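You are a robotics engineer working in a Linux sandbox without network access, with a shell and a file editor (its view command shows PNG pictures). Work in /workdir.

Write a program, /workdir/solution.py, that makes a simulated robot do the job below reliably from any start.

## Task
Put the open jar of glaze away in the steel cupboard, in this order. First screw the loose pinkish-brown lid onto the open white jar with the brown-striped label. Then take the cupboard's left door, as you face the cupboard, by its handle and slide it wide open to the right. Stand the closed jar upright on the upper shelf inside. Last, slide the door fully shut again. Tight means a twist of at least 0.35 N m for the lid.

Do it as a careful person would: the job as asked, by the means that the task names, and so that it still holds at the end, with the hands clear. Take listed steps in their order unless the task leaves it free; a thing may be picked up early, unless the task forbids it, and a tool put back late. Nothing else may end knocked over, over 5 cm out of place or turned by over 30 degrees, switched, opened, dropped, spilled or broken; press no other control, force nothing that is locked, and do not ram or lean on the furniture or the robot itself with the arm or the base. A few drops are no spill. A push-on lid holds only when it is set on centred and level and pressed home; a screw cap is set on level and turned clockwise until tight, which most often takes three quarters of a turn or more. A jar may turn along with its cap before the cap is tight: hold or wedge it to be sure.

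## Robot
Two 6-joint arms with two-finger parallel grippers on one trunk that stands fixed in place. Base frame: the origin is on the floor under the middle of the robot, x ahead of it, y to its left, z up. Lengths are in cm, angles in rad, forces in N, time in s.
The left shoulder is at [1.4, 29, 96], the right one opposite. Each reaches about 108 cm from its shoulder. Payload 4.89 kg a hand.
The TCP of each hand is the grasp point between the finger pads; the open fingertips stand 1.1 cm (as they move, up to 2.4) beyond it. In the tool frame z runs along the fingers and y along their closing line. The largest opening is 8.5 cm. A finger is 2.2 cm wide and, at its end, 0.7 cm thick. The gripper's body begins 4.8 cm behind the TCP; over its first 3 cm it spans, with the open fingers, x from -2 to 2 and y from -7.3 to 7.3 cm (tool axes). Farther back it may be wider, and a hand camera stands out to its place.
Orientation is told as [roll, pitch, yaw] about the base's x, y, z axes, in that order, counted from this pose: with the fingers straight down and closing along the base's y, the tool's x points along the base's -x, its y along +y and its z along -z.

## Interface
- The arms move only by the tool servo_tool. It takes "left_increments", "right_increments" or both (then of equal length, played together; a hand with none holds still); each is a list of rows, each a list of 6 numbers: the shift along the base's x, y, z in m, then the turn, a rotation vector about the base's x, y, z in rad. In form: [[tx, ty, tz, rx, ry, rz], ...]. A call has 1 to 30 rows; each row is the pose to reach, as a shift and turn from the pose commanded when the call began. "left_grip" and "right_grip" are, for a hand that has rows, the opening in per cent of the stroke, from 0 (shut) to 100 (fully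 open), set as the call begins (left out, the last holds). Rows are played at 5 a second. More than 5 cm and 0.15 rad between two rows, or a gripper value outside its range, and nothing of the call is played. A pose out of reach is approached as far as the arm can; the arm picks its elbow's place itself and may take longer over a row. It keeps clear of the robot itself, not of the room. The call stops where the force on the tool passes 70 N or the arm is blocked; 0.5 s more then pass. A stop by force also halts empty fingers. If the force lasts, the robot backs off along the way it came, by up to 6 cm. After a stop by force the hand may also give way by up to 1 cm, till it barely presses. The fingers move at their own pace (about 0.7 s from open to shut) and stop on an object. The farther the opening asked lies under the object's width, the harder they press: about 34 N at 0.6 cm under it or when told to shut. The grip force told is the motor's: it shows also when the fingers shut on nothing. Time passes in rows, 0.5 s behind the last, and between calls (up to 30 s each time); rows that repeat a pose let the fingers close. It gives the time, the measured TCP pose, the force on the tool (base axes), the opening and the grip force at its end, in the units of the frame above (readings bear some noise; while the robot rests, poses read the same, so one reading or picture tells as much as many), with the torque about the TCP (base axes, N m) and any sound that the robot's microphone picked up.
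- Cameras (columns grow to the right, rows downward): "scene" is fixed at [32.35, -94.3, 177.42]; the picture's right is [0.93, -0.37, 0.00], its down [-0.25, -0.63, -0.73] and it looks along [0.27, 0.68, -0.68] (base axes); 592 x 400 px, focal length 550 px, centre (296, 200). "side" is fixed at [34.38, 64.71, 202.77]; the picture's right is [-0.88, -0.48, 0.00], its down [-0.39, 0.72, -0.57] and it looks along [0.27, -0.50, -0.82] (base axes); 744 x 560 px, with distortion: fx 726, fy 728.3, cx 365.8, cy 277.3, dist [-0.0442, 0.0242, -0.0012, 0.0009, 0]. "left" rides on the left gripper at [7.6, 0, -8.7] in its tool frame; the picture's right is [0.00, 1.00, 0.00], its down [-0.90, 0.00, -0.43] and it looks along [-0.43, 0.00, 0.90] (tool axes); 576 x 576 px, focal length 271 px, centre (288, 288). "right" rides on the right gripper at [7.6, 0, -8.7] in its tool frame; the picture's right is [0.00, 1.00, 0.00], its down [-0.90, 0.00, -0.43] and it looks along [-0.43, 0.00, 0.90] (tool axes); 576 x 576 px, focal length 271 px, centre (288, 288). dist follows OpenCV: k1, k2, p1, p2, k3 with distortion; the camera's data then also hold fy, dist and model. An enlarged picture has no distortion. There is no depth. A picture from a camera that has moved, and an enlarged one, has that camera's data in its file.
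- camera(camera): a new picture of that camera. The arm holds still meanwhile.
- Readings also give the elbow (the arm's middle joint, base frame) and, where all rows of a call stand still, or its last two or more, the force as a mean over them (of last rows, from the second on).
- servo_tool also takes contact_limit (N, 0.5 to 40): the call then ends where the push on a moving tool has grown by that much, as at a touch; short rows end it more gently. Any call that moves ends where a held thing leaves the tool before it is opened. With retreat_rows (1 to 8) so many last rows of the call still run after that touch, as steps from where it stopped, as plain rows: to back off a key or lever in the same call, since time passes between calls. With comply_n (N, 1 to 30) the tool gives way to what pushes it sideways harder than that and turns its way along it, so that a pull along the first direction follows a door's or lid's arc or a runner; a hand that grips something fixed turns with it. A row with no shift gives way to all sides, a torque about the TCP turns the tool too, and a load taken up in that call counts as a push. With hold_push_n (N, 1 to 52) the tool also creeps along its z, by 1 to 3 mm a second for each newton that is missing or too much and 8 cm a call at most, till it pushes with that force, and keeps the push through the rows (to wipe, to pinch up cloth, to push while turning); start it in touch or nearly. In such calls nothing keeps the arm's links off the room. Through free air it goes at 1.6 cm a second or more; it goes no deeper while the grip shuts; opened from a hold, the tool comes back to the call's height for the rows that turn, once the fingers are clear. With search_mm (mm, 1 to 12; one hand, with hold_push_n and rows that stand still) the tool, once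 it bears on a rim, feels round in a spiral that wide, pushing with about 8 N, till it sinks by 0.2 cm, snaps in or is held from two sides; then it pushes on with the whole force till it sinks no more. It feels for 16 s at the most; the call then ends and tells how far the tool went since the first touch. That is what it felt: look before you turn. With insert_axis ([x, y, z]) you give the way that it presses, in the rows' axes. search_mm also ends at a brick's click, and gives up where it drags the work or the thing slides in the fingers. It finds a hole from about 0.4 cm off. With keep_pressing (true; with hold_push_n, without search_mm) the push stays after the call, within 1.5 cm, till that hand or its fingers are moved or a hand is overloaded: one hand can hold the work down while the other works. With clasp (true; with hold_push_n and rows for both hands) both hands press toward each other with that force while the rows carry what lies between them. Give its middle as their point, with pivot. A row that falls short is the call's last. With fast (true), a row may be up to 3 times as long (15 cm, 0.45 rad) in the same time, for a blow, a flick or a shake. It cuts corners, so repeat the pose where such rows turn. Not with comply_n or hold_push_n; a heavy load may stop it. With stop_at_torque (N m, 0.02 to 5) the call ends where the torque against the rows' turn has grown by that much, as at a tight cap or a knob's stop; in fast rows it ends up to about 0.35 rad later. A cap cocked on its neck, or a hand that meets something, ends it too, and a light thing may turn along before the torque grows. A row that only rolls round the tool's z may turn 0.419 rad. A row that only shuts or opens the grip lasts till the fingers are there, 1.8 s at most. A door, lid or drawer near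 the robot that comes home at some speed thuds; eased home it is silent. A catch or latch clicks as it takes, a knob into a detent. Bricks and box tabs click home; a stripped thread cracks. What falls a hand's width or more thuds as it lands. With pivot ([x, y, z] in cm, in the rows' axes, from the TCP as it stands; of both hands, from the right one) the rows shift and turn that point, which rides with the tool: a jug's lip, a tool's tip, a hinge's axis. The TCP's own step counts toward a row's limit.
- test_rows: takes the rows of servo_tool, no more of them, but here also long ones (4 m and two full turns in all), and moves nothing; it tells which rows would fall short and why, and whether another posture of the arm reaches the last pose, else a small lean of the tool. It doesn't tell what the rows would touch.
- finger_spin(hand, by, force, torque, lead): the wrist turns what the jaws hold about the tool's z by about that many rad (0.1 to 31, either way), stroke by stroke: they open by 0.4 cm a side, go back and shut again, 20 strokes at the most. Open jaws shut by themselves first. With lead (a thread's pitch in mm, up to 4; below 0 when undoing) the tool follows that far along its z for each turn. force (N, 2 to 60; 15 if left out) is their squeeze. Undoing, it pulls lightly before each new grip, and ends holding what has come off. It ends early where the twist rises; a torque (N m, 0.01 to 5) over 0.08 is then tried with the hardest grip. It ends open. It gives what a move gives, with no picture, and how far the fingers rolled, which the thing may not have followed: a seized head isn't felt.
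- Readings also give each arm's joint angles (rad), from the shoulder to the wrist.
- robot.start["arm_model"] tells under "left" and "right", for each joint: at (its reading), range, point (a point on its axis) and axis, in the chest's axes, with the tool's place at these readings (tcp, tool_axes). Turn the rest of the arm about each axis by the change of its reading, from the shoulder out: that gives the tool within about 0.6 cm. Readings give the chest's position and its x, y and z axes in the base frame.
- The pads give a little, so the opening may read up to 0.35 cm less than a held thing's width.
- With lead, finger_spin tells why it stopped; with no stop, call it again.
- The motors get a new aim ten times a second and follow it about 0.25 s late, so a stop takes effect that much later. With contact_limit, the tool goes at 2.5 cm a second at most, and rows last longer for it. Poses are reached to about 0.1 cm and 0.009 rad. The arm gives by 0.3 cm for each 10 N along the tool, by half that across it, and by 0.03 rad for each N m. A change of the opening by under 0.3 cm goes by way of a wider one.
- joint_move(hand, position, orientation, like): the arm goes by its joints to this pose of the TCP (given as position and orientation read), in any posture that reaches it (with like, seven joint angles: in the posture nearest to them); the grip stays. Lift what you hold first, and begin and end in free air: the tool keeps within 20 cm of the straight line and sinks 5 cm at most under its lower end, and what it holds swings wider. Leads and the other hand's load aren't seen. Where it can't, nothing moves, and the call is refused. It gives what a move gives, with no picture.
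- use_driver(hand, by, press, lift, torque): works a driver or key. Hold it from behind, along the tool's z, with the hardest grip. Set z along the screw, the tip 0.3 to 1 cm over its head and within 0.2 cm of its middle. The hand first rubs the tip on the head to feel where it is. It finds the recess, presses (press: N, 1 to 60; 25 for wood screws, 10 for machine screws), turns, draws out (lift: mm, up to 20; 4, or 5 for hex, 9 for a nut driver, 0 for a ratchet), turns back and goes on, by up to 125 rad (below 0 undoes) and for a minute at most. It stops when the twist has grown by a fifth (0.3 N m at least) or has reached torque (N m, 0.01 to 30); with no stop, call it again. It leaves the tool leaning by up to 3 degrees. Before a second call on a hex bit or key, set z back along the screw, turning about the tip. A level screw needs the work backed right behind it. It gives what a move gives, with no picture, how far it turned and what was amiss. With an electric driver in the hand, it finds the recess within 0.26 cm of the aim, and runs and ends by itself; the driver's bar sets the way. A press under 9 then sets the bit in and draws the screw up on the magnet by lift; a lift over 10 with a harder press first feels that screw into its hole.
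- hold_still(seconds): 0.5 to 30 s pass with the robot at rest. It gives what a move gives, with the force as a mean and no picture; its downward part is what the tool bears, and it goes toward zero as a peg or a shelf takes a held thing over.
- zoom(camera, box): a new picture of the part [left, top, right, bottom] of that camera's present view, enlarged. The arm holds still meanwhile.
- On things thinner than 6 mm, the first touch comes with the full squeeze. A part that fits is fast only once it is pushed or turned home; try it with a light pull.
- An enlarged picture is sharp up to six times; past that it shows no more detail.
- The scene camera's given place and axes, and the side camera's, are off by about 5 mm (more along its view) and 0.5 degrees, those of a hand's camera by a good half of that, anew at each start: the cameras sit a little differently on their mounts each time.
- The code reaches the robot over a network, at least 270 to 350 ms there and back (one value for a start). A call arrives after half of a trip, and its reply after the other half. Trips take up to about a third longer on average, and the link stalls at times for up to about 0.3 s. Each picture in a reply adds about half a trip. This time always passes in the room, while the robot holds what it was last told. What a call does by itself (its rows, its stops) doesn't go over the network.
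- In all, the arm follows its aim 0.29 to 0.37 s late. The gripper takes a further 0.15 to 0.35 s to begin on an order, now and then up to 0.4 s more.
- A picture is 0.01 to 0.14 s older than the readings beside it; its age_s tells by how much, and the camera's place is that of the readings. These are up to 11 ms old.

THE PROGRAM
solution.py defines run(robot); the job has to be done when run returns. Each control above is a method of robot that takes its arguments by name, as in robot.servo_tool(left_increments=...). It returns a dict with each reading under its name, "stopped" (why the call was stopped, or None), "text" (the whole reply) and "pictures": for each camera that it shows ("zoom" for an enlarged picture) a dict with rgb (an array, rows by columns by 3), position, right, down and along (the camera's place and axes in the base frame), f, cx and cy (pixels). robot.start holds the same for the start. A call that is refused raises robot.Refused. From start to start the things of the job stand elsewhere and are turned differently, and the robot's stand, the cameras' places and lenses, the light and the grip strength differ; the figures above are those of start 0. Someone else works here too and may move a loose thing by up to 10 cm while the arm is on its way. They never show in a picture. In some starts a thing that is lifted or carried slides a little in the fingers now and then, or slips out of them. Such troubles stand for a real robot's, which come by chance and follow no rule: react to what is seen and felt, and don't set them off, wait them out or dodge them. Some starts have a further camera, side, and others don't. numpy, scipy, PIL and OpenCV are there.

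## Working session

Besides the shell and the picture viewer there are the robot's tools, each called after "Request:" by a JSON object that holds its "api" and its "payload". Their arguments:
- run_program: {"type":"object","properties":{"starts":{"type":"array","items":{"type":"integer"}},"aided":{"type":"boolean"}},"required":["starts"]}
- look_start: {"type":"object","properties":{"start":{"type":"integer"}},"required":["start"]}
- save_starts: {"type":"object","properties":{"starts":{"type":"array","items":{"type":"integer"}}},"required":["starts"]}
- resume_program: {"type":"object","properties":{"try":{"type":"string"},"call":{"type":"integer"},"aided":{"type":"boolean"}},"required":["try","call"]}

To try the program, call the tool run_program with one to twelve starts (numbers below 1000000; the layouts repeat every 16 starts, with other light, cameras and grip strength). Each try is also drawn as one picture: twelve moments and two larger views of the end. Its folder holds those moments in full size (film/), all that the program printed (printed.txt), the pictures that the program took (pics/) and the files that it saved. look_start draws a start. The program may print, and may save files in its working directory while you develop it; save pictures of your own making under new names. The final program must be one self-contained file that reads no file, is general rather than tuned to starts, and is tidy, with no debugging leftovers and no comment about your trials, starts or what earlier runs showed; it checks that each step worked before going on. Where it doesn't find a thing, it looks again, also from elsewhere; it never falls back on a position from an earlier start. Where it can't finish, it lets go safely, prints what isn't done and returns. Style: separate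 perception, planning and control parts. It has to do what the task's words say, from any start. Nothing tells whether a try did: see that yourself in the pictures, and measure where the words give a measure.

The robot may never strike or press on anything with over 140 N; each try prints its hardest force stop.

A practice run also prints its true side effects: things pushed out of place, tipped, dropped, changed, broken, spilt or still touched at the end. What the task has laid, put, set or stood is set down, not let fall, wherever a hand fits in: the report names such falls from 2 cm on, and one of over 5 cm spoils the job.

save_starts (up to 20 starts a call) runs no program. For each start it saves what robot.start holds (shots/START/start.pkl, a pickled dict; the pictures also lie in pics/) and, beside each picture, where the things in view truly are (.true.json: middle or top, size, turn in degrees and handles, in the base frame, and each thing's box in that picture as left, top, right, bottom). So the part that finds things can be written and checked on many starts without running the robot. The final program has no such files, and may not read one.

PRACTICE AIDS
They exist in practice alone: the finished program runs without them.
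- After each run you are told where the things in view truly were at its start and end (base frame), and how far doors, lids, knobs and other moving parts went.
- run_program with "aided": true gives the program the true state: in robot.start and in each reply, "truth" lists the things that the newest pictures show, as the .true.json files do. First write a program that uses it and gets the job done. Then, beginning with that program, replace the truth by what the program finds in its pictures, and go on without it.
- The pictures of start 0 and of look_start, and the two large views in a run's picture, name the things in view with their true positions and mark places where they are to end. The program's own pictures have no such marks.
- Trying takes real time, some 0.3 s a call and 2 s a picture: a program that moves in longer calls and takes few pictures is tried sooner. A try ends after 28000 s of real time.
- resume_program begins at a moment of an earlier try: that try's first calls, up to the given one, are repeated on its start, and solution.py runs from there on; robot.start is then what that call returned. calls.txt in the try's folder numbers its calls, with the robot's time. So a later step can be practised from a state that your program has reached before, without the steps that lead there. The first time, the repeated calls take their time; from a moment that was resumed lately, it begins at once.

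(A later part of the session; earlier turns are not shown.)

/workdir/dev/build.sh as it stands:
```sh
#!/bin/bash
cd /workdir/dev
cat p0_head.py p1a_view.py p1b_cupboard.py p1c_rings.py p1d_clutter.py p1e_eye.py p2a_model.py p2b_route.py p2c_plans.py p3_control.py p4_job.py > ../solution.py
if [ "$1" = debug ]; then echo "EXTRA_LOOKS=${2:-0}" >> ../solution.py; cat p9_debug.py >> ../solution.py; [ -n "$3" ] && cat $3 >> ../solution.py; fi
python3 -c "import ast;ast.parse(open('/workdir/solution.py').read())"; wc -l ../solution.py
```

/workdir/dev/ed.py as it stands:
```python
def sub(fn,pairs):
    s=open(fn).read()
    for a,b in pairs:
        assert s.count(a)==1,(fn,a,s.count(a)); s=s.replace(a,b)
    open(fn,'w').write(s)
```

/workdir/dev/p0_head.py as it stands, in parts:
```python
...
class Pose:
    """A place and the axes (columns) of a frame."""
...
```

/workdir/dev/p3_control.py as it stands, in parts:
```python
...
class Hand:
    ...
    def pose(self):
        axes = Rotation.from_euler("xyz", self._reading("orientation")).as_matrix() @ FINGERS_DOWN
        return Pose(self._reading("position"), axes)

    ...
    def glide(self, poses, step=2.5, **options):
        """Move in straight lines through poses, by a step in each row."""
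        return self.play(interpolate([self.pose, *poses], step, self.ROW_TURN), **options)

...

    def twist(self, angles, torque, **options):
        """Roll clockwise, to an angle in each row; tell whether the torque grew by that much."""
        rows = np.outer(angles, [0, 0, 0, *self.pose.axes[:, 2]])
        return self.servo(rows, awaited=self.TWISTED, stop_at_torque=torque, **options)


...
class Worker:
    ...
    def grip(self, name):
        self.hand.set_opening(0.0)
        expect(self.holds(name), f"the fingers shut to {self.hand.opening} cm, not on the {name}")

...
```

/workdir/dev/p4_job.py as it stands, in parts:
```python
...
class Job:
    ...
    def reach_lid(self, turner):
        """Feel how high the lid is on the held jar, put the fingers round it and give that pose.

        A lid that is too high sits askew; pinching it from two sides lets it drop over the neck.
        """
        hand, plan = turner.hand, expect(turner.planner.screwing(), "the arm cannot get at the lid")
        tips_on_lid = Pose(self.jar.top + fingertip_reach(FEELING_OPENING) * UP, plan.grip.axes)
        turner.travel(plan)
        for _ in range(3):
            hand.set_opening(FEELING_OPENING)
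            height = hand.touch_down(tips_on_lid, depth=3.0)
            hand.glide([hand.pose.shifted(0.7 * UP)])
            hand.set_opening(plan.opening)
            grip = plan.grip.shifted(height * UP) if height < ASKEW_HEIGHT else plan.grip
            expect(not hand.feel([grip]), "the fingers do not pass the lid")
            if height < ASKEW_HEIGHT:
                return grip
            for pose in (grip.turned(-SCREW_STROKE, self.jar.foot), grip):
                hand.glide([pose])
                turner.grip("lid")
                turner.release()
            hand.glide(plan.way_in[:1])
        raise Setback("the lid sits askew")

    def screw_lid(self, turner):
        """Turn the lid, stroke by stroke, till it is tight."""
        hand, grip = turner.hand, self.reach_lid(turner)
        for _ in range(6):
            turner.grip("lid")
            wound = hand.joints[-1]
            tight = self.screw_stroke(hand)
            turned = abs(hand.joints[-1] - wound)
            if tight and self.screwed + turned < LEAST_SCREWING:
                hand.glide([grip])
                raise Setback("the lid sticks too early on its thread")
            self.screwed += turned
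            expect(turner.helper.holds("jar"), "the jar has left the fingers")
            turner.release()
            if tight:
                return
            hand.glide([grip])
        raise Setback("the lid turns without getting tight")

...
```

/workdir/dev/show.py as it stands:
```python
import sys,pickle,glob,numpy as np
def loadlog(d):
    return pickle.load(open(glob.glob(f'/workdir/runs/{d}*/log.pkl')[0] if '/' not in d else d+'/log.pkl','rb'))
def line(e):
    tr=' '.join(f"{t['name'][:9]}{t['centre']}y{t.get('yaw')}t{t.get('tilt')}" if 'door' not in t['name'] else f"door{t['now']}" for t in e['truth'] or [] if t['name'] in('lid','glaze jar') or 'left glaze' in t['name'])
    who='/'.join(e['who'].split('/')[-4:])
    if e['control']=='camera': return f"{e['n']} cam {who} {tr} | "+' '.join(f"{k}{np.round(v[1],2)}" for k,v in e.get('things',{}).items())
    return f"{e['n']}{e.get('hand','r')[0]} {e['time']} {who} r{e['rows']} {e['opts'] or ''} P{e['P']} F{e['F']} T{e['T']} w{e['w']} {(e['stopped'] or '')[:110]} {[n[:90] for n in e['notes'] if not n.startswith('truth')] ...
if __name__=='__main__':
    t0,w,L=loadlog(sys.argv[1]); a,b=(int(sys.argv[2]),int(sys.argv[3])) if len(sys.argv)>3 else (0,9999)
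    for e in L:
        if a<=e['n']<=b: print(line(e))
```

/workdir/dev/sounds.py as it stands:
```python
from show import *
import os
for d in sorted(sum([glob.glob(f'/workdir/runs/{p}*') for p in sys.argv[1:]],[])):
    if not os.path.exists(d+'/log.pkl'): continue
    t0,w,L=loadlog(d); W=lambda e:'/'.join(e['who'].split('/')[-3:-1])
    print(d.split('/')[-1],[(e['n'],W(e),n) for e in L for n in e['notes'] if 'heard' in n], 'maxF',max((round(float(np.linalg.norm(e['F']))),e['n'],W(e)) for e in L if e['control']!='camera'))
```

```bash
cd /workdir/dev; cat p0_head.py; cat p2c_plans.py
```

```text
"""Screw the lid onto the glaze jar and put the jar away in the steel cupboard.

The program has four parts: perception (pictures to places), planning (places to
clear arm paths), control (paths to robot calls) and the job, which strings the
steps together and checks each one. Lengths are in cm and angles in rad.
"""

import itertools
import math
from dataclasses import dataclass, field, replace

import cv2
import numpy as np
from scipy import ndimage
from scipy.spatial.transform import Rotation

# ----------------------------------------------------------------------------
# Shapes of the things. The cupboard's axes start on the floor under the front
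# left corner of its top: u runs into the cupboard, v to the left, z up.
# ----------------------------------------------------------------------------

TOP_Z = 90.0
TOP_DEPTH, TOP_WIDTH = 60.0, 120.0
APRON_Z = 86.0
LINTEL_Z, SILL_Z = 84.0, 19.0
FRONT_U = 3.0
POST_V = (-1.5, -5.0)
DOOR_WIDTH = 56.8
DOOR_TRAVEL = 44.0
HANDLE = np.array([-0.6, -9.0, 63.0])
SHELF_U, SHELF_Z = 9.5, 54.5

FULL_OPENING = 8.5
FINGER_OUTLINE = (0.955, 4.18, 4.97, 0.98)
UP = np.array([0.0, 0.0, 1.0])
FINGERS_DOWN = np.diag([-1.0, 1.0, -1.0])


class Setback(Exception):
    """A step has not worked; the message says what was seen or felt."""


def expect(condition, message):
    """Pass on what was checked, or raise a setback if it is missing or false."""
    if not condition:
        raise Setback(message)
    return condition


def turn(axis, angle):
    """The matrix of a turn about a unit axis."""
    return Rotation.from_rotvec(np.asarray(axis, float) * angle).as_matrix()


def turn_between(start, end):
    """The rotation vector, in base axes, that takes one orientation to another."""
    return Rotation.from_matrix(end @ start.T).as_rotvec()


def level(heading):
    """The level unit vector with this heading."""
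    return np.array([math.cos(heading), math.sin(heading), 0.0])


def all_round(count):
    return np.arange(count) * math.tau / count


def tool_axes(heading, pitch, roll=0.0):
    """Fingers along a heading, pitched down; with no roll the camera is on top."""
    z = math.cos(pitch) * level(heading) - math.sin(pitch) * UP
    x = math.sin(pitch) * level(heading) + math.cos(pitch) * UP
    return np.column_stack([x, np.cross(z, x), z]) @ turn(UP, roll)


def at_height(point, z):
    return np.array([point[0], point[1], z], float)


def fingertip_reach(opening):
    """How far the fingertips stand beyond the TCP at an opening."""
    link, spread = 5.715, 3.75
    side = spread - (FULL_OPENING - opening) / 2
    return 1.1 + math.sqrt(link ** 2 - side ** 2) - math.sqrt(link ** 2 - spread ** 2)


@dataclass(frozen=True)
class Pose:
    """A place and the axes (columns) of a frame."""

    point: np.ndarray
    axes: np.ndarray

    def outer(self, points):
        return np.asarray(points, float) @ self.axes.T + self.point

    def inner(self, points):
        return (np.asarray(points, float) - self.point) @ self.axes

    def shifted(self, shift):
        return Pose(self.point + shift, self.axes)

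    def backed(self, distance):
        return self.shifted(-distance * self.axes[:, 2])

    def turned(self, angle, centre):
        """This pose after a turn about the upright line through a point."""
        rotation = turn(UP, angle)
        return Pose(centre + rotation @ (self.point - centre), rotation @ self.axes)

    @property
    def heading(self):
        return math.atan2(self.axes[1, 0], self.axes[0, 0])


def interpolate(poses, step=2.0, angle=0.1):
    """Straight lines through poses in short steps, without the first pose."""
    steps = []
    for start, end in zip(poses, poses[1:]):
        shift, swing = end.point - start.point, turn_between(start.axes, end.axes)
        count = max(1, math.ceil(np.linalg.norm(shift) / step),
                    math.ceil(np.linalg.norm(swing) / angle))
        shares = np.arange(1, count + 1)[:, None] / count
        turns = Rotation.from_rotvec(shares * swing).as_matrix() @ start.axes
        steps += map(Pose, start.point + shares * shift, turns)
    return steps


LID_OPENING, HANDLE_OPENING = 7.85, 5.0
LID_LIFT, LID_SEAT_Z = 15.0, 10.5
JAR_LIFT = 1.5
SCREW_STROKE, TIGHTENING_TURN = 1.5, 0.3
SHELF_DEPTH = SHELF_U + 8.0

# Ways to take things: the hand's lean from upright, or the grip's height and the fingers' pitch.
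LID_LEANS = (0.0, 0.25, 0.5, 0.7, 0.9)
CARRYING_GRIPS = ((7.0, 0.35), (7.0, 0.45))
HOLDING_GRIPS = ((4.5, 0.3), (6.0, 0.45))
HANDLE_GRIPS = ((0.0, 0.5), (0.0, 0.65), (0.0, 0.8), (0.0, 0.95), (3.0, 1.1))


@dataclass(frozen=True)
class Plan:
    """The tool's key poses in a step: in to the grip, on with the thing, out without it."""

    way_in: list
    way_on: list = ()
    way_out: list = ()
    opening: float = FULL_OPENING
    joints: np.ndarray = None
    score: float = 0.0
    partner: "Plan" = None

    @property
    def grip(self):
        return self.way_in[-1]

    @property
    def end(self):
        return [self.grip, *self.way_on][-1]

    def shifted(self, shift):
        ways = {way: getattr(self, way) for way in ("way_in", "way_on", "way_out")}
        return replace(self, **{way: [pose.shifted(shift) for pose in ways[way]] for way in ways})


@dataclass(frozen=True)
class Load:
    """A thing in the hand, as it stood while the tool had a certain pose."""

    thing: Thing
    grip: Pose

    @property
    def balls(self):
        """Balls in tool axes that cover the thing."""
        thing, radius = self.thing, min(1.3, self.thing.height / 2)
        heights = np.linspace(radius, thing.height - radius, math.ceil(thing.height / 4))
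        centres = [thing.foot + z * UP + (thing.radius - radius) * level(angle)
                   for z in heights for angle in all_round(8)]
        return [(*centre, radius) for centre in self.grip.inner(centres)]

    def tool_for(self, foot, swing=0.0):
        """The tool's pose when it has brought the thing's foot to a place and swung it round."""
        return self.grip.turned(swing, self.thing.foot).shifted(foot - self.thing.foot)

    def thing_at(self, tool):
        return self.thing.at(tool.outer(self.grip.inner(self.thing.foot)))


def ranked(plans):
    return sorted(filter(None, plans), key=lambda plan: -plan.score)


def best_plan(plans):
    return next(iter(ranked(plans)), None)


class Planner:
    """Picks, for one arm, the clearest of many ways to do each step; None if there is none."""

    LEAST_GAP, AMPLE_GAP = 0.6, 3.0
    HANDY_REACH = 78.0

    def __init__(self, arm, room, helper):
        self.arm, self.room, self.helper = arm, room, helper
        self.cupboard, self.jar = room.cupboard, room.things.get("jar")

    def survey(self, v):
        """Four poses in front of the top from which the hand camera sees it around v."""
        axes = tool_axes(self.cupboard.heading, 1.06, math.pi)
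        places = np.array([(-3, v - 14, 128), (-3, v, 129), (-4, v + 14, 127), (4, v + 3, 120)])
        plans = []
        for back in (0.0, 4.0, 8.0, 12.0, 16.0):
            points = self.cupboard.outer(places - (back, 0, back / 2))
            plan = Plan([Pose(point, axes) for point in points])
            plans.append(self._rated(plan, self.room, cost=0.2 * back))
        return best_plan(plans)

    def shelf_view(self):
        """A pose before the open door from which the hand camera sees the shelf."""
        plans = []
        for slant, pitch in itertools.product(np.linspace(-0.75, 0.75, 11), (0.35, 0.5, 0.65)):
            point = self.cupboard.outer((-1.0, -27.0 - 8.0 * slant, SHELF_Z + 13.0))
            plan = Plan([Pose(point, tool_axes(self.cupboard.heading + slant, pitch))])
            plans.append(self._rated(plan, self.room, cost=abs(slant) + pitch))
        return best_plan(plans)

    def lid_pick(self):
        """Take the lid from above, leaning if need be, so that it can be set on the jar."""
        lid, plans = self.room.things["lid"], []
        for heading, lean in itertools.product(all_round(24), LID_LEANS):
            axes = tool_axes(heading, math.pi / 2 - lean)
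            grip = Pose(lid.top + 0.3 * UP, axes).backed(0.25 + 0.7 * lean)
            entry = grip.backed(LID_LIFT / math.cos(lean))
            plan = Plan([entry, grip.backed(3.5), grip], [grip.shifted(UP), entry], (), LID_OPENING)
            cost = 1.5 * lean + 4.0 * max(0.0, lean - 0.7)
            plans.append(self._rated(plan, self.room.without(lid), Load(lid, grip), cost))
        return next((plan for plan in ranked(plans) if self.lid_setting(Load(lid, plan.grip))), None)

    def lid_setting(self, load):
        """Hold the lid beside the jar's mouth, where both can be seen, and then set it on."""
        lean = math.acos(min(1.0, -load.grip.axes[2, 2]))
        room, plans = self.room.without(self.jar).without(LID), []
        for swing in np.linspace(-1.5, 1.5, 11):
            seat = load.tool_for(self.jar.foot + LID_SEAT_Z * UP, swing)
            entry = seat.shifted(4.5 * UP - (4.0 + 5.0 * lean) * level(seat.heading))
            plan = Plan([entry], [seat.shifted(2.5 * UP), seat], [seat.backed(5.0)], LID_OPENING)
            plans.append(self._rated(plan, room, load, 0.5 * abs(swing)))
        return best_plan(plans)

    def screwing(self):
        """Take the lid on the jar from above, with room for a whole stroke of the wrist."""
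        plans = []
        for heading in all_round(24):
            grip = Pose(self.jar.top + 0.3 * UP, tool_axes(heading, math.pi / 2))
            end = grip.turned(-SCREW_STROKE - TIGHTENING_TURN, self.jar.foot)
            plan = Plan([grip.backed(4.5), grip], [end], [end.backed(4.5)], LID_OPENING)
            plans.append(self._rated(plan, self.room.without(self.jar)))
        return best_plan(plans)

    def holding(self):
        """Hold the jar where it stands, the camera underneath, while the helper screws the lid."""
        room = self.room.without(self.jar)
        return self._partnered(self._rated(Plan(plan.way_in[1:]), room, cost=cost)
                               for plan, cost in self._side_grips(HOLDING_GRIPS, math.pi))

    def meeting(self):
        """Swing the jar round to between the arms and hold it while the helper screws the lid."""
        base, room, plans = self.arm.base, self.room.without(self.jar), []
        out = at_height(self.jar.foot - base, 0.0)
        for (plan, cost), share in itertools.product(self._side_grips(HOLDING_GRIPS), (0.4, 0.5, 0.6)):
            across = share * (self.helper.base - base)[1] / np.linalg.norm(out)
            swing = math.asin(np.clip(across, -1, 1)) - math.atan2(out[1], out[0])
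            lifted = plan.grip.shifted(3.0 * UP)
            way_on = [lifted.turned(angle, base) for angle in np.linspace(0, swing, 5)]
            plans.append(self._rated(replace(plan, way_on=way_on), room, Load(self.jar, plan.grip), cost))
        return self._partnered(plans)

    def helping(self):
        """The planner of the helper, as if this arm were out of its way."""
        return Planner(self.helper, replace(self.room, parked=()), self.arm)

    def workable(self, in_place, least_score=-math.inf):
        """Whether the jar can be closed, where it stands or in the air, and then be put away."""
        room = self.room.without(LID).having(COVERED_JAR.at(self.jar.foot))
        covered = Planner(self.arm, room, self.helper)
        hold = covered.helping().holding() if in_place else covered.meeting()
        return bool(hold and hold.score > least_score
                    and ("lid" not in self.room.things or self.lid_pick()) and covered.shelving())

    def staging(self, test):
        """Bring the jar, barely lifted, to a free place where a planner passes the test."""
        jar = self.jar
        for lift, foot in itertools.product((JAR_LIFT, JAR_LIFT + LID.height), self._free_places()):
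            plans = []
            for plan, cost in self._side_grips(CARRYING_GRIPS):
                load, shift = Load(jar, plan.grip), foot - jar.foot
                lifted = plan.grip.shifted(lift * UP)
                way_on = [lifted, lifted.shifted(shift), plan.grip.shifted(shift)]
                plan = replace(plan, way_on=way_on, way_out=plan.shifted(shift).way_in[-2::-1])
                plans.append(self._rated(plan, self.room.without(jar), load, cost))
            if any(plans) and test(Planner(self.arm, self.room.having(jar.at(foot)), self.helper)):
                return best_plan(plans)
        return None

    def shelving(self):
        """Carry the jar off the top, down before the open door and onto the shelf.

        Where the arm is cramped, the jar dips forward on the way down; where it is stretched,
        the jar goes in less deep.
        """
        room = replace(self.room.without(self.jar), door=DOOR_TRAVEL)
        picks, plans = self._picks(room), []
        for dip, short in ((0.0, 0.0), (0.25, 0.0), (0.5, 0.0), (0.0, 2.5)):
            for pick, slant, v in itertools.product(picks, np.linspace(-0.75, 0.75, 11),
                                                    range(-40, -15, 5)):
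                load = Load(self.jar, pick.grip)
                way_on, way_out = self._way_to_shelf(load, (SHELF_DEPTH - short, v), slant, dip)
                plan = replace(pick, way_on=pick.way_on + way_on, way_out=way_out)
                cost = 0.5 * abs(slant) + 0.04 * abs(v + 27) + 2.0 * dip + 0.4 * short
                plans.append(self._rated(plan, room, load, cost + self.AMPLE_GAP - pick.score))
            if any(plan.score > 1.0 for plan in ranked(plans)):
                break
        return best_plan(plans)

    def sliding(self, travel):
        """Take the door by its handle and slide it till it stands that far open."""
        room, plans = replace(self.room, door=0.0, handle=False), []
        for slant, (height, pitch) in itertools.product(np.linspace(-0.4, 0.4, 5), HANDLE_GRIPS):
            axes = tool_axes(self.cupboard.heading + slant, pitch, math.pi)
            grip, end = (Pose(self.cupboard.outer(HANDLE + (0, -door, height)), axes).backed(0.3)
                         for door in (self.room.door, travel))
            outward = -7.0 * self.cupboard.axes[:, 0]
            plan = Plan([grip.shifted(outward), grip], [end], [end.shifted(outward)], HANDLE_OPENING)
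            plans.append(self._rated(plan, room, cost=abs(slant) + pitch + 0.3 * height))
        return best_plan(plans)

    def _way_to_shelf(self, load, place, slant, dip):
        """The ways on, from before the top's edge, and out for a place and a slant on the shelf."""
        heading = self.cupboard.heading
        swing = math.remainder(heading + slant - load.grip.heading, math.tau)
        end = load.tool_for(self.cupboard.outer((*place, SHELF_Z)), swing)
        outward = -level(heading + slant / 2) / math.cos(slant / 2)
        before = end.shifted((place[0] + 7.0) * outward)
        before = Pose(before.point, turn(np.cross(UP, level(heading + slant)), dip) @ before.axes)
        way_on = [before.shifted((TOP_Z + 3.0 - SHELF_Z) * UP), before.shifted(12.0 * UP),
                  end.shifted(3.5 * UP + 14.0 * outward), end.shifted(3.5 * UP), end]
        return way_on, [end.backed(7.5), end.backed(7.5).shifted(12.0 * outward)]

    def _free_places(self):
        """Places near the top's front with room for the hand around the jar, the best first."""
        grid = itertools.product(range(6, 20, 2), range(-66, -20, 3), [TOP_Z])
        feet = self.cupboard.outer(list(grid))
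        gaps = self.room.without(self.jar).distance(feet + 2.0 * UP, leeway=20.0)
        reaches = np.linalg.norm((feet - self.arm.base)[:, :2], axis=1)
        merits = (np.minimum(gaps, 12.0) - 1.5 * np.maximum(reaches - self.HANDY_REACH, 0)
                  - 0.1 * np.linalg.norm(feet - self.jar.foot, axis=1)
                  - 0.3 * np.abs(self.cupboard.inner(feet)[:, 0] - 8.0))
        return [feet[index] for index in np.argsort(-merits)[:20] if gaps[index] > self.jar.radius + 2]

    def _side_grips(self, grips, roll=0.0):
        """Ways in to the jar from the side, at these heights and pitches, each with its cost."""
        for slant, (height, pitch) in itertools.product(np.linspace(-1.2, 1.2, 17), grips):
            heading = self.cupboard.heading + slant
            point = self.jar.foot + height * UP - 0.4 * level(heading)
            grip = Pose(point, tool_axes(heading, pitch, roll))
            entry = Pose(at_height(grip.backed(15.0).point, TOP_Z + 19.0), grip.axes)
            yield Plan([entry, grip.backed(7.5), grip]), 0.5 * abs(slant)

    def _picks(self, room):
        """The best few plans that lift the jar and draw it out beyond the top's edge."""
        picks = []
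        for plan, cost in self._side_grips(CARRYING_GRIPS):
            lifted, ahead = plan.grip.shifted(JAR_LIFT * UP), at_height(plan.grip.axes[:, 2], 0.0)
            back = (self.cupboard.inner(self.jar.foot)[0] + 7.0) / (ahead @ self.cupboard.axes[:, 0])
            plan = replace(plan, way_on=[lifted, lifted.shifted(-back * ahead)])
            picks.append(self._rated(plan, room, Load(self.jar, plan.grip), cost))
        return ranked(picks)[:6]

    def _partnered(self, holds):
        """The best of these plans for holding the jar, with the helper's plan for screwing."""
        plans = []
        for hold in ranked(holds)[:8]:
            room = replace(self.room.having(Load(self.jar, hold.grip).thing_at(hold.end)),
                           parked=self.arm.obstacle(self.arm.solve([hold.end]), FULL_OPENING))
            partner = Planner(self.helper, room, self.arm).screwing()
            plans.append(partner and replace(hold, partner=partner, score=hold.score + partner.score))
        return best_plan(plans)

    def _rated(self, plan, room, load=None, cost=0.0):
        """The plan with its first joint angles and its score, or None if it cannot be followed."""
        ways = [plan.way_in, [plan.grip, *plan.way_on], [plan.end, *plan.way_out]]
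        runs = [way[:1] + interpolate(way, 2.0, 0.15) for way in ways]
        joints = self.arm.solve(sum(runs, []))
        if joints is None:
            return None
        parts = np.split(joints, np.cumsum([len(run) for run in runs[:2]]))
        gap = min(room.clearance(self.arm, part, plan.opening, balls).min()
                  for part, balls in zip(parts, ((), load.balls if load else (), ())))
        strain = sum(max(0.0, 0.8 - joints[:, joint].min()) for joint in (ELBOW, WRIST))
        score = min(gap, self.AMPLE_GAP) - 2.0 * strain - cost
        return replace(plan, joints=joints[0], score=score) if gap >= self.LEAST_GAP else None
```

```bash
cd /workdir/dev; mkdir -p old/v4; cp p*.py old/v4/; python3 - <<'E'
from ed import sub
sub('p3_control.py',[('''    def twist(self, angles, torque, **options):''','''    def roll_to(self, pose):
        """Roll on the spot and only then shift: a hand just freed of a load reads off its aim."""
        self.glide([Pose(self.pose.point, pose.axes)])
        self.glide([pose])

    def twist(self, angles, torque, **options):''')])
sub('p4_job.py',[('''                return
            hand.glide([grip])
''','''                return
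            hand.roll_to(grip)
'''),('''                hand.glide([pose])
                turner.grip("lid")''','''                hand.roll_to(pose)
                turner.grip("lid")''')])
E
./build.sh debug 0; python3 sounds.py 031 | cut -c1-220
```

```text
1673 ../solution.py
031_start1000 [] maxF (19, 79, 'screw_stroke/twist')
031_start1001 [] maxF (18, 87, 'open_door/slide_door')
031_start1002 [] maxF (15, 109, 'slide_door/ease_home')
031_start1003 [] maxF (14, 105, 'slide_door/ease_home')
031_start1004 [] maxF (15, 90, 'slide_door/ease_home')
031_start1005 [] maxF (19, 107, 'slide_door/ease_home')
031_start1006 [] maxF (13, 124, 'slide_door/ease_home')
031_start1007 [] maxF (14, 69, 'ease_home/feel')
031_start1008 [] maxF (18, 124, 'slide_door/ease_home')
031_start1009 [] maxF (16, 107, 'slide_door/ease_home')
031_start1010 [] maxF (11, 106, 'slide_door/ease_home')
031_start1011 [] maxF (18, 116, 'screw_stroke/twist')
```

Request:
{"api": "run_program", "payload": {"starts": [1000,1011,1004,1012,1013,1014]}}

```text
start 1000: the program ran to its end; ended at 400 s after 190 calls; force stops 0; side effects: none; picture: runs/032_start1000/film.png
truly, at the start (base frame, cm): glaze jar middle [85.6, -17.9, 95.6], turned -3.0 degrees; left glaze cupboard sliding door middle [79.2, -8.4, 52.8], slid to 0.0 (shut 0.0, open 44.0)
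truly, at the end (base frame, cm): glaze jar middle [92.8, -5.1, 60.1], turned 7.0 degrees; left glaze cupboard sliding door middle [79.2, -8.4, 52.8], slid to -0.0 (shut 0.0, open 44.0)
truly, parts that move: left glaze cupboard sliding door slides from 0 (shut) to 440 (open) mm: 0 at the start, 0 to 440 on the way, -0 at the end; right glaze cupboard sliding door slides from 0 (shut) to 440 (open) mm: 0 at the start, 0 to 0 on the way, 0 at the end
The jar is closed and put away, and the door is shut.

start 1011: the program ran to its end; ended at 501 s after 251 calls; force stops 0; side effects: none; picture: runs/032_start1011/film.png
truly, at the start (base frame, cm): glaze jar middle [99.0, -26.6, 95.6], turned 102.0 degrees; left glaze cupboard sliding door middle [84.2, -13.4, 52.8], slid to 0.0 (shut 0.0, open 44.0)
truly, at the end (base frame, cm): glaze jar middle [97.6, -10.1, 60.1], turned 124.0 degrees; left glaze cupboard sliding door middle [84.2, -13.4, 52.8], slid to -0.0 (shut 0.0, open 44.0)
truly, parts that move: left glaze cupboard sliding door slides from 0 (shut) to 440 (open) mm: 0 at the start, 0 to 440 on the way, -0 at the end; right glaze cupboard sliding door slides from 0 (shut) to 440 (open) mm: 0 at the start, 0 to 0 on the way, 0 at the end
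  [setback after entry 127 ]
Could not stand the jar on the shelf: the jar has slipped in the fingers.
The jar is closed and put away, and the door is shut.

start 1004: the program ran to its end; ended at 413 s after 187 calls; force stops 0; side effects: none; picture: runs/032_start1004/film.png
truly, at the start (base frame, cm): glaze jar middle [89.1, -5.1, 95.6], turned 88.0 degrees; left glaze cupboard sliding door middle [59.2, -8.4, 52.8], slid to 0.0 (shut 0.0, open 44.0); lid middle [72.0, -32.0, 90.7], turned 180.0 degrees; rinsing bowl middle [71.0, 7.0, 93.6], turned 180.0 degrees; lid middle [95.0, -20.0, 100.9], turned -90.0 degrees; kiln wash jar middle [95.0, -20.0, 95.6], turned -90.0 degrees
truly, at the end (base frame, cm): glaze jar middle [72.5, 0.0, 60.1], turned 89.0 degrees; left glaze cupboard sliding door middle [59.2, -8.4, 52.8], slid to 0.0 (shut 0.0, open 44.0)
truly, parts that move: left glaze cupboard sliding door slides from 0 (shut) to 440 (open) mm: 0 at the start, 0 to 440 on the way, 0 at the end; right glaze cupboard sliding door slides from 0 (shut) to 440 (open) mm: 0 at the start, 0 to 0 on the way, 0 at the end
The jar is closed and put away, and the door is shut.

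start 1012: the program ran to its end; ended at 352 s after 159 calls; force stops 0; side effects: none; picture: runs/032_start1012/film.png
truly, at the start (base frame, cm): glaze jar middle [80.6, -18.3, 95.6], turned 40.0 degrees; left glaze cupboard sliding door middle [79.2, -8.4, 52.8], slid to 0.0 (shut 0.0, open 44.0)
truly, at the end (base frame, cm): glaze jar middle [92.9, -5.4, 60.1], turned 47.0 degrees; left glaze cupboard sliding door middle [79.2, -8.4, 52.8], slid to -0.0 (shut 0.0, open 44.0)
truly, parts that move: left glaze cupboard sliding door slides from 0 (shut) to 440 (open) mm: 0 at the start, 0 to 440 on the way, -0 at the end; right glaze cupboard sliding door slides from 0 (shut) to 440 (open) mm: 0 at the start, 0 to 0 on the way, 0 at the end
The jar is closed and put away, and the door is shut.

start 1013: the program ran to its end; ended at 366 s after 166 calls; force stops 0; side effects: none; picture: runs/032_start1013/film.png
truly, at the start (base frame, cm): glaze jar middle [74.0, -16.0, 95.6], turned -13.0 degrees; left glaze cupboard sliding door middle [74.2, -3.4, 52.8], slid to 0.0 (shut 0.0, open 44.0); rinsing bowl middle [86.0, 12.0, 93.6], turned 180.0 degrees; lid middle [87.0, -27.0, 90.7], turned 180.0 degrees
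truly, at the end (base frame, cm): glaze jar middle [87.5, 0.0, 60.1], turned -15.0 degrees; left glaze cupboard sliding door middle [74.2, -3.4, 52.8], slid to -0.0 (shut 0.0, open 44.0)
truly, parts that move: left glaze cupboard sliding door slides from 0 (shut) to 440 (open) mm: 0 at the start, 0 to 440 on the way, -0 at the end; right glaze cupboard sliding door slides from 0 (shut) to 440 (open) mm: 0 at the start, 0 to 0 on the way, 0 at the end
The jar is closed and put away, and the door is shut.

start 1014: the program ran to its end; ended at 363 s after 163 calls; force stops 0; side effects: none; picture: runs/032_start1014/film.png
truly, at the start (base frame, cm): glaze jar middle [78.0, -8.1, 95.6], turned -3.0 degrees; left glaze cupboard sliding door middle [74.2, -8.4, 52.8], slid to 0.0 (shut 0.0, open 44.0); lid middle [87.0, -32.0, 90.7], turned -180.0 degrees
truly, at the end (base frame, cm): glaze jar middle [87.5, 0.0, 60.1], turned 9.0 degrees; left glaze cupboard sliding door middle [74.2, -8.4, 52.8], slid to -0.0 (shut 0.0, open 44.0)
truly, parts that move: left glaze cupboard sliding door slides from 0 (shut) to 440 (open) mm: 0 at the start, 0 to 440 on the way, -0 at the end; right glaze cupboard sliding door slides from 0 (shut) to 440 (open) mm: 0 at the start, 0 to 0 on the way, 0 at the end
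The jar is closed and put away, and the door is shut.
```

```bash
cd /workdir/dev; python3 twists.py 032_ 2>&1 | cut -c1-240; python3 sounds.py 032 | cut -c1-200
```

```text
032_start1000 grip 20.6 | taps 103.49 (F3.0 T[-0.01, 0.09]) 102.67 104.11 
    w6.38 F3 1.49:T0.05/dz-0.08/F4,5 
    w6.48 F0 1.50:T0.02/dz-0.09/F3,4 
    w6.32 F1 1.38:T-0.26/dz-0.06/F1,1! 1.40:T0.15 1.42:T0.32 1.45:T0.32 1.48:T0.38 1.51:T0.44 1.54:T0.49 1.57:T0.52
032_start1004 grip 32.2 | taps 103.32 102.46 104.08 
    w6.48 F1 1.49:T0.03/dz-0.06/F3,4 
    w6.46 F1 1.50:T-0.01/dz-0.11/F6,4 
    w6.4 F1 1.36:T-0.23/dz-0.06/F1,0! 1.38:T0.19 1.41:T0.25 1.44:T0.35 1.46:T0.38 1.50:T0.39 1.52:T0.48 1.55:T0.56
032_start1011 grip 43.2 | taps 103.64 103.65 (F4.0 T[-0.06, 0.1]) 102.72 104.11 
    w6.46 F1 1.49:T0.02/dz-0.07/F2,6 
    w6.39 F4 1.49:T0.03/dz-0.10/F5,2 
    w6.4 F1 1.37:T-0.27/dz-0.09/F0,1! 1.38:T0.17 1.41:T0.29 1.44:T0.36 1.46:T0.4 1.50:T0.43 1.52:T0.5 1.55:T0.51 1.58:T0.55
032_start1012 grip 31.4 | taps 102.72 104.11 
    w6.36 F0 1.50:T0.04/dz-0.12/F3,5 
    w6.47 F0 1.50:T0.04/dz-0.09/F1,6 
    w6.4 F1 1.38:T-0.29/dz-0.09/F1,0! 1.38:T0.32 1.41:T0.24 1.43:T0.34 1.46:T0.39 1.49:T0.43 1.52:T0.45 1.55:T0.51 1.58:T0.54
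032_start1013 grip 39.3 | taps 103.45 102.64 104.1 
    w6.48 F3 1.50:T0.01/dz-0.09/F3,5 
    w6.38 F1 1.50:T0.09/dz-0.10/F3,6 
    w6.4 F2 1.37:T-0.29/dz-0.06/F1,0! 1.38:T0.11 1.41:T0.29 1.44:T0.35 1.47:T0.33 1.50:T0.39 1.52:T0.37 1.55:T0.52
032_start1014 grip 35.3 | taps 102.66 104.09 
    w6.48 F1 1.50:T0.05/dz-0.10/F4,5 
    w6.4 F2 1.49:T0.1/dz-0.10/F3,3 
    w6.4 F0 1.42:T-0.28/dz-0.07/F1,1! 1.43:T0.16 1.46:T0.33 1.48:T0.37 1.51:T0.39 1.54:T0.44 1.57:T0.49 1.60:T0.52
032_start1000 [] maxF (12, 128, 'slide_door/ease_home')
032_start1004 [] maxF (19, 94, 'slide_door/ease_home')
032_start1011 [] maxF (15, 116, 'slide_door/ease_home')
032_start1012 [] maxF (13, 107, 'slide_door/ease_home')
032_start1013 [] maxF (11, 111, 'slide_door/ease_home')
032_start1014 [] maxF (12, 109, 'slide_door/ease_home')
```

```bash
cd /workdir/dev; python3 show.py 032_start1011 118 150 | cut -c1-250
```

```text
118r 324.8 open_door/slide_door/servo r4  P[71.92, -33.68, 63.14] F[-0.4, 0.0, 0.2] T[-0.02, 0.04, 0.01] w5.05  
119r 333.1 travel/go/follow/servo r28  P[73.21, -23.64, 99.37] F[0.0, -0.8, -0.1] T[0.0, -0.01, 0.0] w5.05  
120r 335.4 travel/go/follow/servo r5  P[73.27, -25.24, 108.99] F[0.2, -0.1, -0.2] T[0.0, -0.03, 0.0] w5.05  
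121r 338.1 approach/travel/set_opening/servo r6 {'right_grip': 100.0} P[73.27, -25.24, 108.98] F[-0.4, -0.3, 0.2] T[0.02, 0.02, 0.0] w8.51  
122 cam shelve_jar/take/approach  | jar[ 85.8  -31.27  90.  ]
123r 341.3 shelve_jar/take/approach/servo r7  P[79.17, -28.25, 100.21] F[-0.1, -0.2, -0.3] T[0.01, 0.0, -0.02] w8.51  
124 cam shelve_jar/take/approach  | jar[ 85.72 -31.32  90.  ]
125r 346.1 take/approach/feel/servo r17 {'contact_limit': 5.0} P[85.51, -31.13, 97.08] F[0.2, -1.1, -1.0] T[0.01, -0.02, 0.01] w8.51  
126r 348.9 take/grip/set_opening/servo r6 {'right_grip': 0.0} P[85.5, -31.13, 97.08] F[-0.6, 0.2, 0.5] T[0.04, 0.0, 0.04] w7.51  
127r 351.0 shelve_jar/move_jar/carry/servo r2  P[85.31, -31.15, 98.66] F[0.9, 0.0, 3.9] T[-0.04, 0.02, 0.06] w7.46  
128r 352.9 let_go/let_go/servo r3  P[85.39, -31.04, 99.83] F[0.9, 0.6, -3.9] T[0.01, 0.03, 0.03] w7.46  
129r 354.7 let_go/touch_down/feel/servo r5 {'contact_limit': 3.0} P[85.44, -31.14, 98.65] F[0.5, -0.6, -2.4] T[0.02, 0.0, 0.02] w7.46 stopped in row 5 (right hand): the force on the tool changed by as much as was asked; the commanded pose now l 
130r 357.3 let_go/release/set_opening/servo r6 {'right_grip': 100.0} P[85.44, -31.15, 98.66] F[0.2, 0.1, 0.0] T[-0.03, -0.01, 0.01] w8.55  
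131r 360.0 let_go/let_go/_back_off/servo r7  P[78.83, -28.12, 102.1] F[0.3, 0.1, 0.5] T[-0.03, -0.01, -0.01] w8.55  
132r 367.2 travel/go/follow/servo r28  P[78.54, -47.36, 126.68] F[-0.7, 0.4, -0.8] T[-0.03, -0.02, -0.02] w8.55  
133r 369.2 travel/go/follow/servo r4  P[77.05, -49.2, 127.96] F[0.7, -0.3, 0.0] T[-0.01, -0.01, 0.0] w8.55  
134 cam shelve_jar/survey  | jar[ 85.82 -31.31  90.  ]
135r 371.9 shelve_jar/survey/servo r5  P[76.72, -35.36, 128.99] F[-0.3, -0.3, -0.3] T[0.03, -0.01, 0.0] w8.55  
136 cam shelve_jar/survey  | jar[ 85.82 -31.31  90.  ]
137r 374.8 shelve_jar/survey/servo r6  P[75.87, -21.28, 127.14] F[-0.1, 0.0, 0.1] T[0.0, 0.0, -0.01] w8.55  
138 cam shelve_jar/survey  | jar[ 85.82 -31.31  90.  ]
139r 377.7 shelve_jar/survey/servo r6  P[83.83, -32.22, 119.74] F[-0.2, 1.2, 0.0] T[0.0, 0.0, 0.01] w8.55  
140 cam shelve_jar/survey  | jar[ 85.82 -31.31  90.  ]
141r 391.1 travel/go/follow/servo r28  P[74.97, -25.66, 109.79] F[-0.5, 0.0, 0.0] T[0.0, -0.03, 0.05] w8.55  
142r 393.0 travel/go/follow/servo r3  P[73.17, -25.47, 109.3] F[0.2, -0.9, 0.4] T[0.01, -0.03, -0.01] w8.55  
143 cam shelve_jar/take/approach  | jar[ 85.66 -31.35  90.  ]
144r 396.1 shelve_jar/take/approach/servo r7  P[79.12, -28.12, 100.34] F[-0.2, 0.3, 0.4] T[-0.01, -0.03, 0.01] w8.55  
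145 cam shelve_jar/take/approach  | jar[ 85.66 -31.2   90.  ]
146r 401.0 take/approach/feel/servo r17 {'contact_limit': 5.0} P[85.26, -30.99, 96.89] F[0.9, 0.5, -0.3] T[-0.01, 0.01, 0.0] w8.55  
147r 403.7 take/grip/set_opening/servo r6 {'right_grip': 0.0} P[85.24, -30.99, 96.84] F[-0.5, -0.1, -0.3] T[-0.03, 0.0, 0.0] w7.48  
148r 405.4 shelve_jar/move_jar/carry/servo r2  P[85.42, -30.95, 98.45] F[-0.2, -0.4, -4.0] T[0.02, 0.02, -0.02] w7.48  
149r 412.0 carry/_skim/feel/servo r28 {'contact_limit': 3.0} P[72.93, -25.25, 98.64] F[0.1, 0.6, -3.5] T[0.0, 0.01, 0.03] w7.48  
150r 413.3 carry/_skim/feel/servo r2 {'contact_limit': 3.0} P[72.47, -25.08, 98.67] F[0.6, 0.5, -4.4] T[0.01, 0.07, 0.0] w7.48  
```

Request:
{"api": "run_program", "payload": {"starts": [1015,1016,1017,1018,1019,1020,1021,1022,1023,1024,1025,1026]}}

```text
start 1015: the program ran to its end; ended at 412 s after 187 calls; force stops 0; side effects: none; picture: runs/033_start1015/film.png
truly, at the start (base frame, cm): glaze jar middle [82.9, -25.8, 95.6], turned -99.0 degrees; left glaze cupboard sliding door middle [59.2, -8.4, 52.8], slid to 0.0 (shut 0.0, open 44.0); lid middle [72.0, -32.0, 90.7], turned -180.0 degrees; rinsing bowl middle [71.0, 7.0, 93.6], turned -180.0 degrees; half kiln shelf middle [72.0, -68.0, 91.1], turned -90.0 degrees
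truly, at the end (base frame, cm): glaze jar middle [73.2, 0.3, 60.1], turned -83.0 degrees; left glaze cupboard sliding door middle [59.2, -8.4, 52.8], slid to 0.0 (shut 0.0, open 44.0)
truly, parts that move: left glaze cupboard sliding door slides from 0 (shut) to 440 (open) mm: 0 at the start, 0 to 440 on the way, 0 at the end; right glaze cupboard sliding door slides from 0 (shut) to 440 (open) mm: 0 at the start, 0 to 0 on the way, 0 at the end
The jar is closed and put away, and the door is shut.

start 1016: the program ran to its end; ended at 399 s after 183 calls; force stops 0; side effects: none; picture: runs/033_start1016/film.png
truly, at the start (base frame, cm): glaze jar middle [85.6, -17.9, 95.6], turned -3.0 degrees; left glaze cupboard sliding door middle [79.2, -8.4, 52.8], slid to 0.0 (shut 0.0, open 44.0)
truly, at the end (base frame, cm): glaze jar middle [92.4, -5.4, 60.1], turned 7.0 degrees; left glaze cupboard sliding door middle [79.2, -8.4, 52.8], slid to 0.0 (shut 0.0, open 44.0)
truly, parts that move: left glaze cupboard sliding door slides from 0 (shut) to 440 (open) mm: 0 at the start, 0 to 440 on the way, 0 at the end; right glaze cupboard sliding door slides from 0 (shut) to 440 (open) mm: 0 at the start, 0 to 0 on the way, 0 at the end
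The jar is closed and put away, and the door is shut.

start 1017: the program ran to its end; ended at 466 s after 222 calls; force stops 0; side effects: none; picture: runs/033_start1017/film.png
truly, at the start (base frame, cm): glaze jar middle [85.0, -13.3, 95.6], turned -164.0 degrees; left glaze cupboard sliding door middle [74.2, -8.4, 52.8], slid to 0.0 (shut 0.0, open 44.0)
truly, at the end (base frame, cm): glaze jar middle [88.0, 0.3, 60.1], turned -165.0 degrees; left glaze cupboard sliding door middle [74.2, -8.4, 52.8], slid to -0.0 (shut 0.0, open 44.0)
truly, parts that move: left glaze cupboard sliding door slides from 0 (shut) to 440 (open) mm: 0 at the start, 0 to 440 on the way, -0 at the end; right glaze cupboard sliding door slides from 0 (shut) to 440 (open) mm: 0 at the start, 0 to 0 on the way, 0 at the end
  [setback after entry 105 ]
Could not stand the jar on the shelf: the jar has slipped in the fingers.
The jar is closed and put away, and the door is shut.

start 1018: the program ran to its end; ended at 367 s after 166 calls; force stops 0; side effects: none; picture: runs/033_start1018/film.png
truly, at the start (base frame, cm): glaze jar middle [78.0, -14.6, 95.6], turned 21.0 degrees; left glaze cupboard sliding door middle [74.2, -8.4, 52.8], slid to 0.0 (shut 0.0, open 44.0)
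truly, at the end (base frame, cm): glaze jar middle [87.7, -0.1, 60.1], turned 26.0 degrees; left glaze cupboard sliding door middle [74.2, -8.4, 52.8], slid to -0.0 (shut 0.0, open 44.0)
truly, parts that move: left glaze cupboard sliding door slides from 0 (shut) to 440 (open) mm: 0 at the start, 0 to 440 on the way, -0 at the end; right glaze cupboard sliding door slides from 0 (shut) to 440 (open) mm: 0 at the start, 0 to 0 on the way, 0 at the end
The jar is closed and put away, and the door is shut.

start 1019: the program ran to its end; ended at 365 s after 157 calls; force stops 0; side effects: none; picture: runs/033_start1019/film.png
truly, at the start (base frame, cm): glaze jar middle [65.1, -29.4, 95.6], turned 49.0 degrees; left glaze cupboard sliding door middle [64.2, -3.4, 52.8], slid to 0.0 (shut 0.0, open 44.0); lid middle [77.0, -27.0, 90.7], turned -180.0 degrees
truly, at the end (base frame, cm): glaze jar middle [77.5, 4.8, 60.1], turned 71.0 degrees; left glaze cupboard sliding door middle [64.2, -3.4, 52.8], slid to 0.0 (shut 0.0, open 44.0)
truly, parts that move: left glaze cupboard sliding door slides from 0 (shut) to 440 (open) mm: 0 at the start, 0 to 440 on the way, 0 at the end; right glaze cupboard sliding door slides from 0 (shut) to 440 (open) mm: 0 at the start, 0 to 0 on the way, 0 at the end
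The jar is closed and put away, and the door is shut.

start 1020: the program ran to its end; ended at 427 s after 185 calls; force stops 0; side effects: none; picture: runs/033_start1020/film.png
truly, at the start (base frame, cm): glaze jar middle [89.1, -5.1, 95.6], turned 88.0 degrees; left glaze cupboard sliding door middle [59.2, -8.4, 52.8], slid to 0.0 (shut 0.0, open 44.0); lid middle [72.0, -32.0, 90.7], turned 180.0 degrees; half kiln shelf middle [72.0, -68.0, 91.1], turned -90.0 degrees; rinsing bowl middle [71.0, 7.0, 93.6], turned 180.0 degrees
truly, at the end (base frame, cm): glaze jar middle [72.4, 0.2, 60.1], turned 87.0 degrees; left glaze cupboard sliding door middle [59.2, -8.4, 52.8], slid to -0.0 (shut 0.0, open 44.0)
truly, parts that move: left glaze cupboard sliding door slides from 0 (shut) to 440 (open) mm: 0 at the start, 0 to 440 on the way, -0 at the end; right glaze cupboard sliding door slides from 0 (shut) to 440 (open) mm: 0 at the start, 0 to 0 on the way, 0 at the end
The jar is closed and put away, and the door is shut.

start 1021: the program ran to its end; ended at 366 s after 169 calls; force stops 0; side effects: none; picture: runs/033_start1021/film.png
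truly, at the start (base frame, cm): glaze jar middle [78.0, -24.6, 95.6], turned 167.0 degrees; left glaze cupboard sliding door middle [79.2, -3.4, 52.8], slid to 0.0 (shut 0.0, open 44.0); lid middle [92.0, -27.0, 90.7], turned -180.0 degrees
truly, at the end (base frame, cm): glaze jar middle [92.4, 0.3, 60.1], turned 173.0 degrees; left glaze cupboard sliding door middle [79.2, -3.4, 52.8], slid to 0.0 (shut 0.0, open 44.0)
truly, parts that move: left glaze cupboard sliding door slides from 0 (shut) to 440 (open) mm: 0 at the start, 0 to 440 on the way, 0 at the end; right glaze cupboard sliding door slides from 0 (shut) to 440 (open) mm: 0 at the start, 0 to 0 on the way, 0 at the end
The jar is closed and put away, and the door is shut.

start 1022: the program ran to its end; ended at 402 s after 191 calls; force stops 0; side effects: none; picture: runs/033_start1022/film.png
truly, at the start (base frame, cm): glaze jar middle [85.8, -19.3, 95.6], turned -96.0 degrees; left glaze cupboard sliding door middle [64.2, -13.4, 52.8], slid to 0.0 (shut 0.0, open 44.0); lid middle [77.0, -37.0, 90.7], turned 180.0 degrees
truly, at the end (base frame, cm): glaze jar middle [77.5, -5.3, 60.1], turned -88.0 degrees; left glaze cupboard sliding door middle [64.2, -13.4, 52.8], slid to 0.0 (shut 0.0, open 44.0)
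truly, parts that move: left glaze cupboard sliding door slides from 0 (shut) to 440 (open) mm: 0 at the start, 0 to 440 on the way, 0 at the end; right glaze cupboard sliding door slides from 0 (shut) to 440 (open) mm: 0 at the start, 0 to 0 on the way, 0 at the end
The jar is closed and put away, and the door is shut.

start 1023: the program ran to its end; ended at 348 s after 158 calls; force stops 0; side effects: none; picture: runs/033_start1023/film.png
truly, at the start (base frame, cm): glaze jar middle [80.4, -12.8, 95.6], turned -88.0 degrees; left glaze cupboard sliding door middle [79.2, -13.4, 52.8], slid to 0.0 (shut 0.0, open 44.0)
truly, at the end (base frame, cm): glaze jar middle [92.3, -10.2, 60.1], turned -88.0 degrees; left glaze cupboard sliding door middle [79.2, -13.4, 52.8], slid to -0.0 (shut 0.0, open 44.0)
truly, parts that move: left glaze cupboard sliding door slides from 0 (shut) to 440 (open) mm: 0 at the start, 0 to 440 on the way, -0 at the end; right glaze cupboard sliding door slides from 0 (shut) to 440 (open) mm: 0 at the start, 0 to 0 on the way, 0 at the end
The jar is closed and put away, and the door is shut.

start 1024: the program ran to its end; ended at 424 s after 208 calls; force stops 0; side effects: none; picture: runs/033_start1024/film.png
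truly, at the start (base frame, cm): glaze jar middle [86.5, -14.9, 95.6], turned 158.0 degrees; left glaze cupboard sliding door middle [74.2, -3.4, 52.8], slid to 0.0 (shut 0.0, open 44.0)
truly, at the end (base frame, cm): glaze jar middle [87.7, 0.1, 60.1], turned 156.0 degrees; left glaze cupboard sliding door middle [74.2, -3.4, 52.8], slid to 0.0 (shut 0.0, open 44.0)
truly, parts that move: left glaze cupboard sliding door slides from 0 (shut) to 440 (open) mm: 0 at the start, 0 to 440 on the way, 0 at the end; right glaze cupboard sliding door slides from 0 (shut) to 440 (open) mm: 0 at the start, 0 to 0 on the way, 0 at the end
The jar is closed and put away, and the door is shut.

start 1025: the program ran to its end; ended at 361 s after 179 calls; force stops 0; side effects: none; picture: runs/033_start1025/film.png
truly, at the start (base frame, cm): glaze jar middle [84.9, -26.4, 95.6], turned -5.0 degrees; left glaze cupboard sliding door middle [84.2, -8.4, 52.8], slid to 0.0 (shut 0.0, open 44.0)
truly, at the end (base frame, cm): glaze jar middle [98.0, -10.1, 60.1], turned -7.0 degrees; left glaze cupboard sliding door middle [84.2, -8.4, 52.8], slid to -0.0 (shut 0.0, open 44.0)
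truly, parts that move: left glaze cupboard sliding door slides from 0 (shut) to 440 (open) mm: 0 at the start, 0 to 440 on the way, -0 at the end; right glaze cupboard sliding door slides from 0 (shut) to 440 (open) mm: 0 at the start, 0 to 0 on the way, 0 at the end
The jar is closed and put away, and the door is shut.

start 1026: the program ran to its end; ended at 533 s after 230 calls; force stops 0; side effects: none; picture: runs/033_start1026/film.png
truly, at the start (base frame, cm): glaze jar middle [63.7, 88.6, 95.6], turned 62.0 degrees; left glaze cupboard sliding door middle [47.8, 78.3, 52.8], slid to 0.0 (shut 0.0, open 44.0)
truly, at the end (base frame, cm): glaze jar middle [55.0, 90.2, 60.1], turned 91.0 degrees; left glaze cupboard sliding door middle [47.8, 78.3, 52.8], slid to -0.0 (shut 0.0, open 44.0)
truly, parts that move: left glaze cupboard sliding door slides from 0 (shut) to 440 (open) mm: 0 at the start, 0 to 440 on the way, -0 at the end; right glaze cupboard sliding door slides from 0 (shut) to 440 (open) mm: 0 at the start, 0 to 0 on the way, 0 at the end
  [setback after entry 115 ]
Could not stand the jar on the shelf: the jar has slipped in the fingers.
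The jar is closed and put away, and the door is shut.
```

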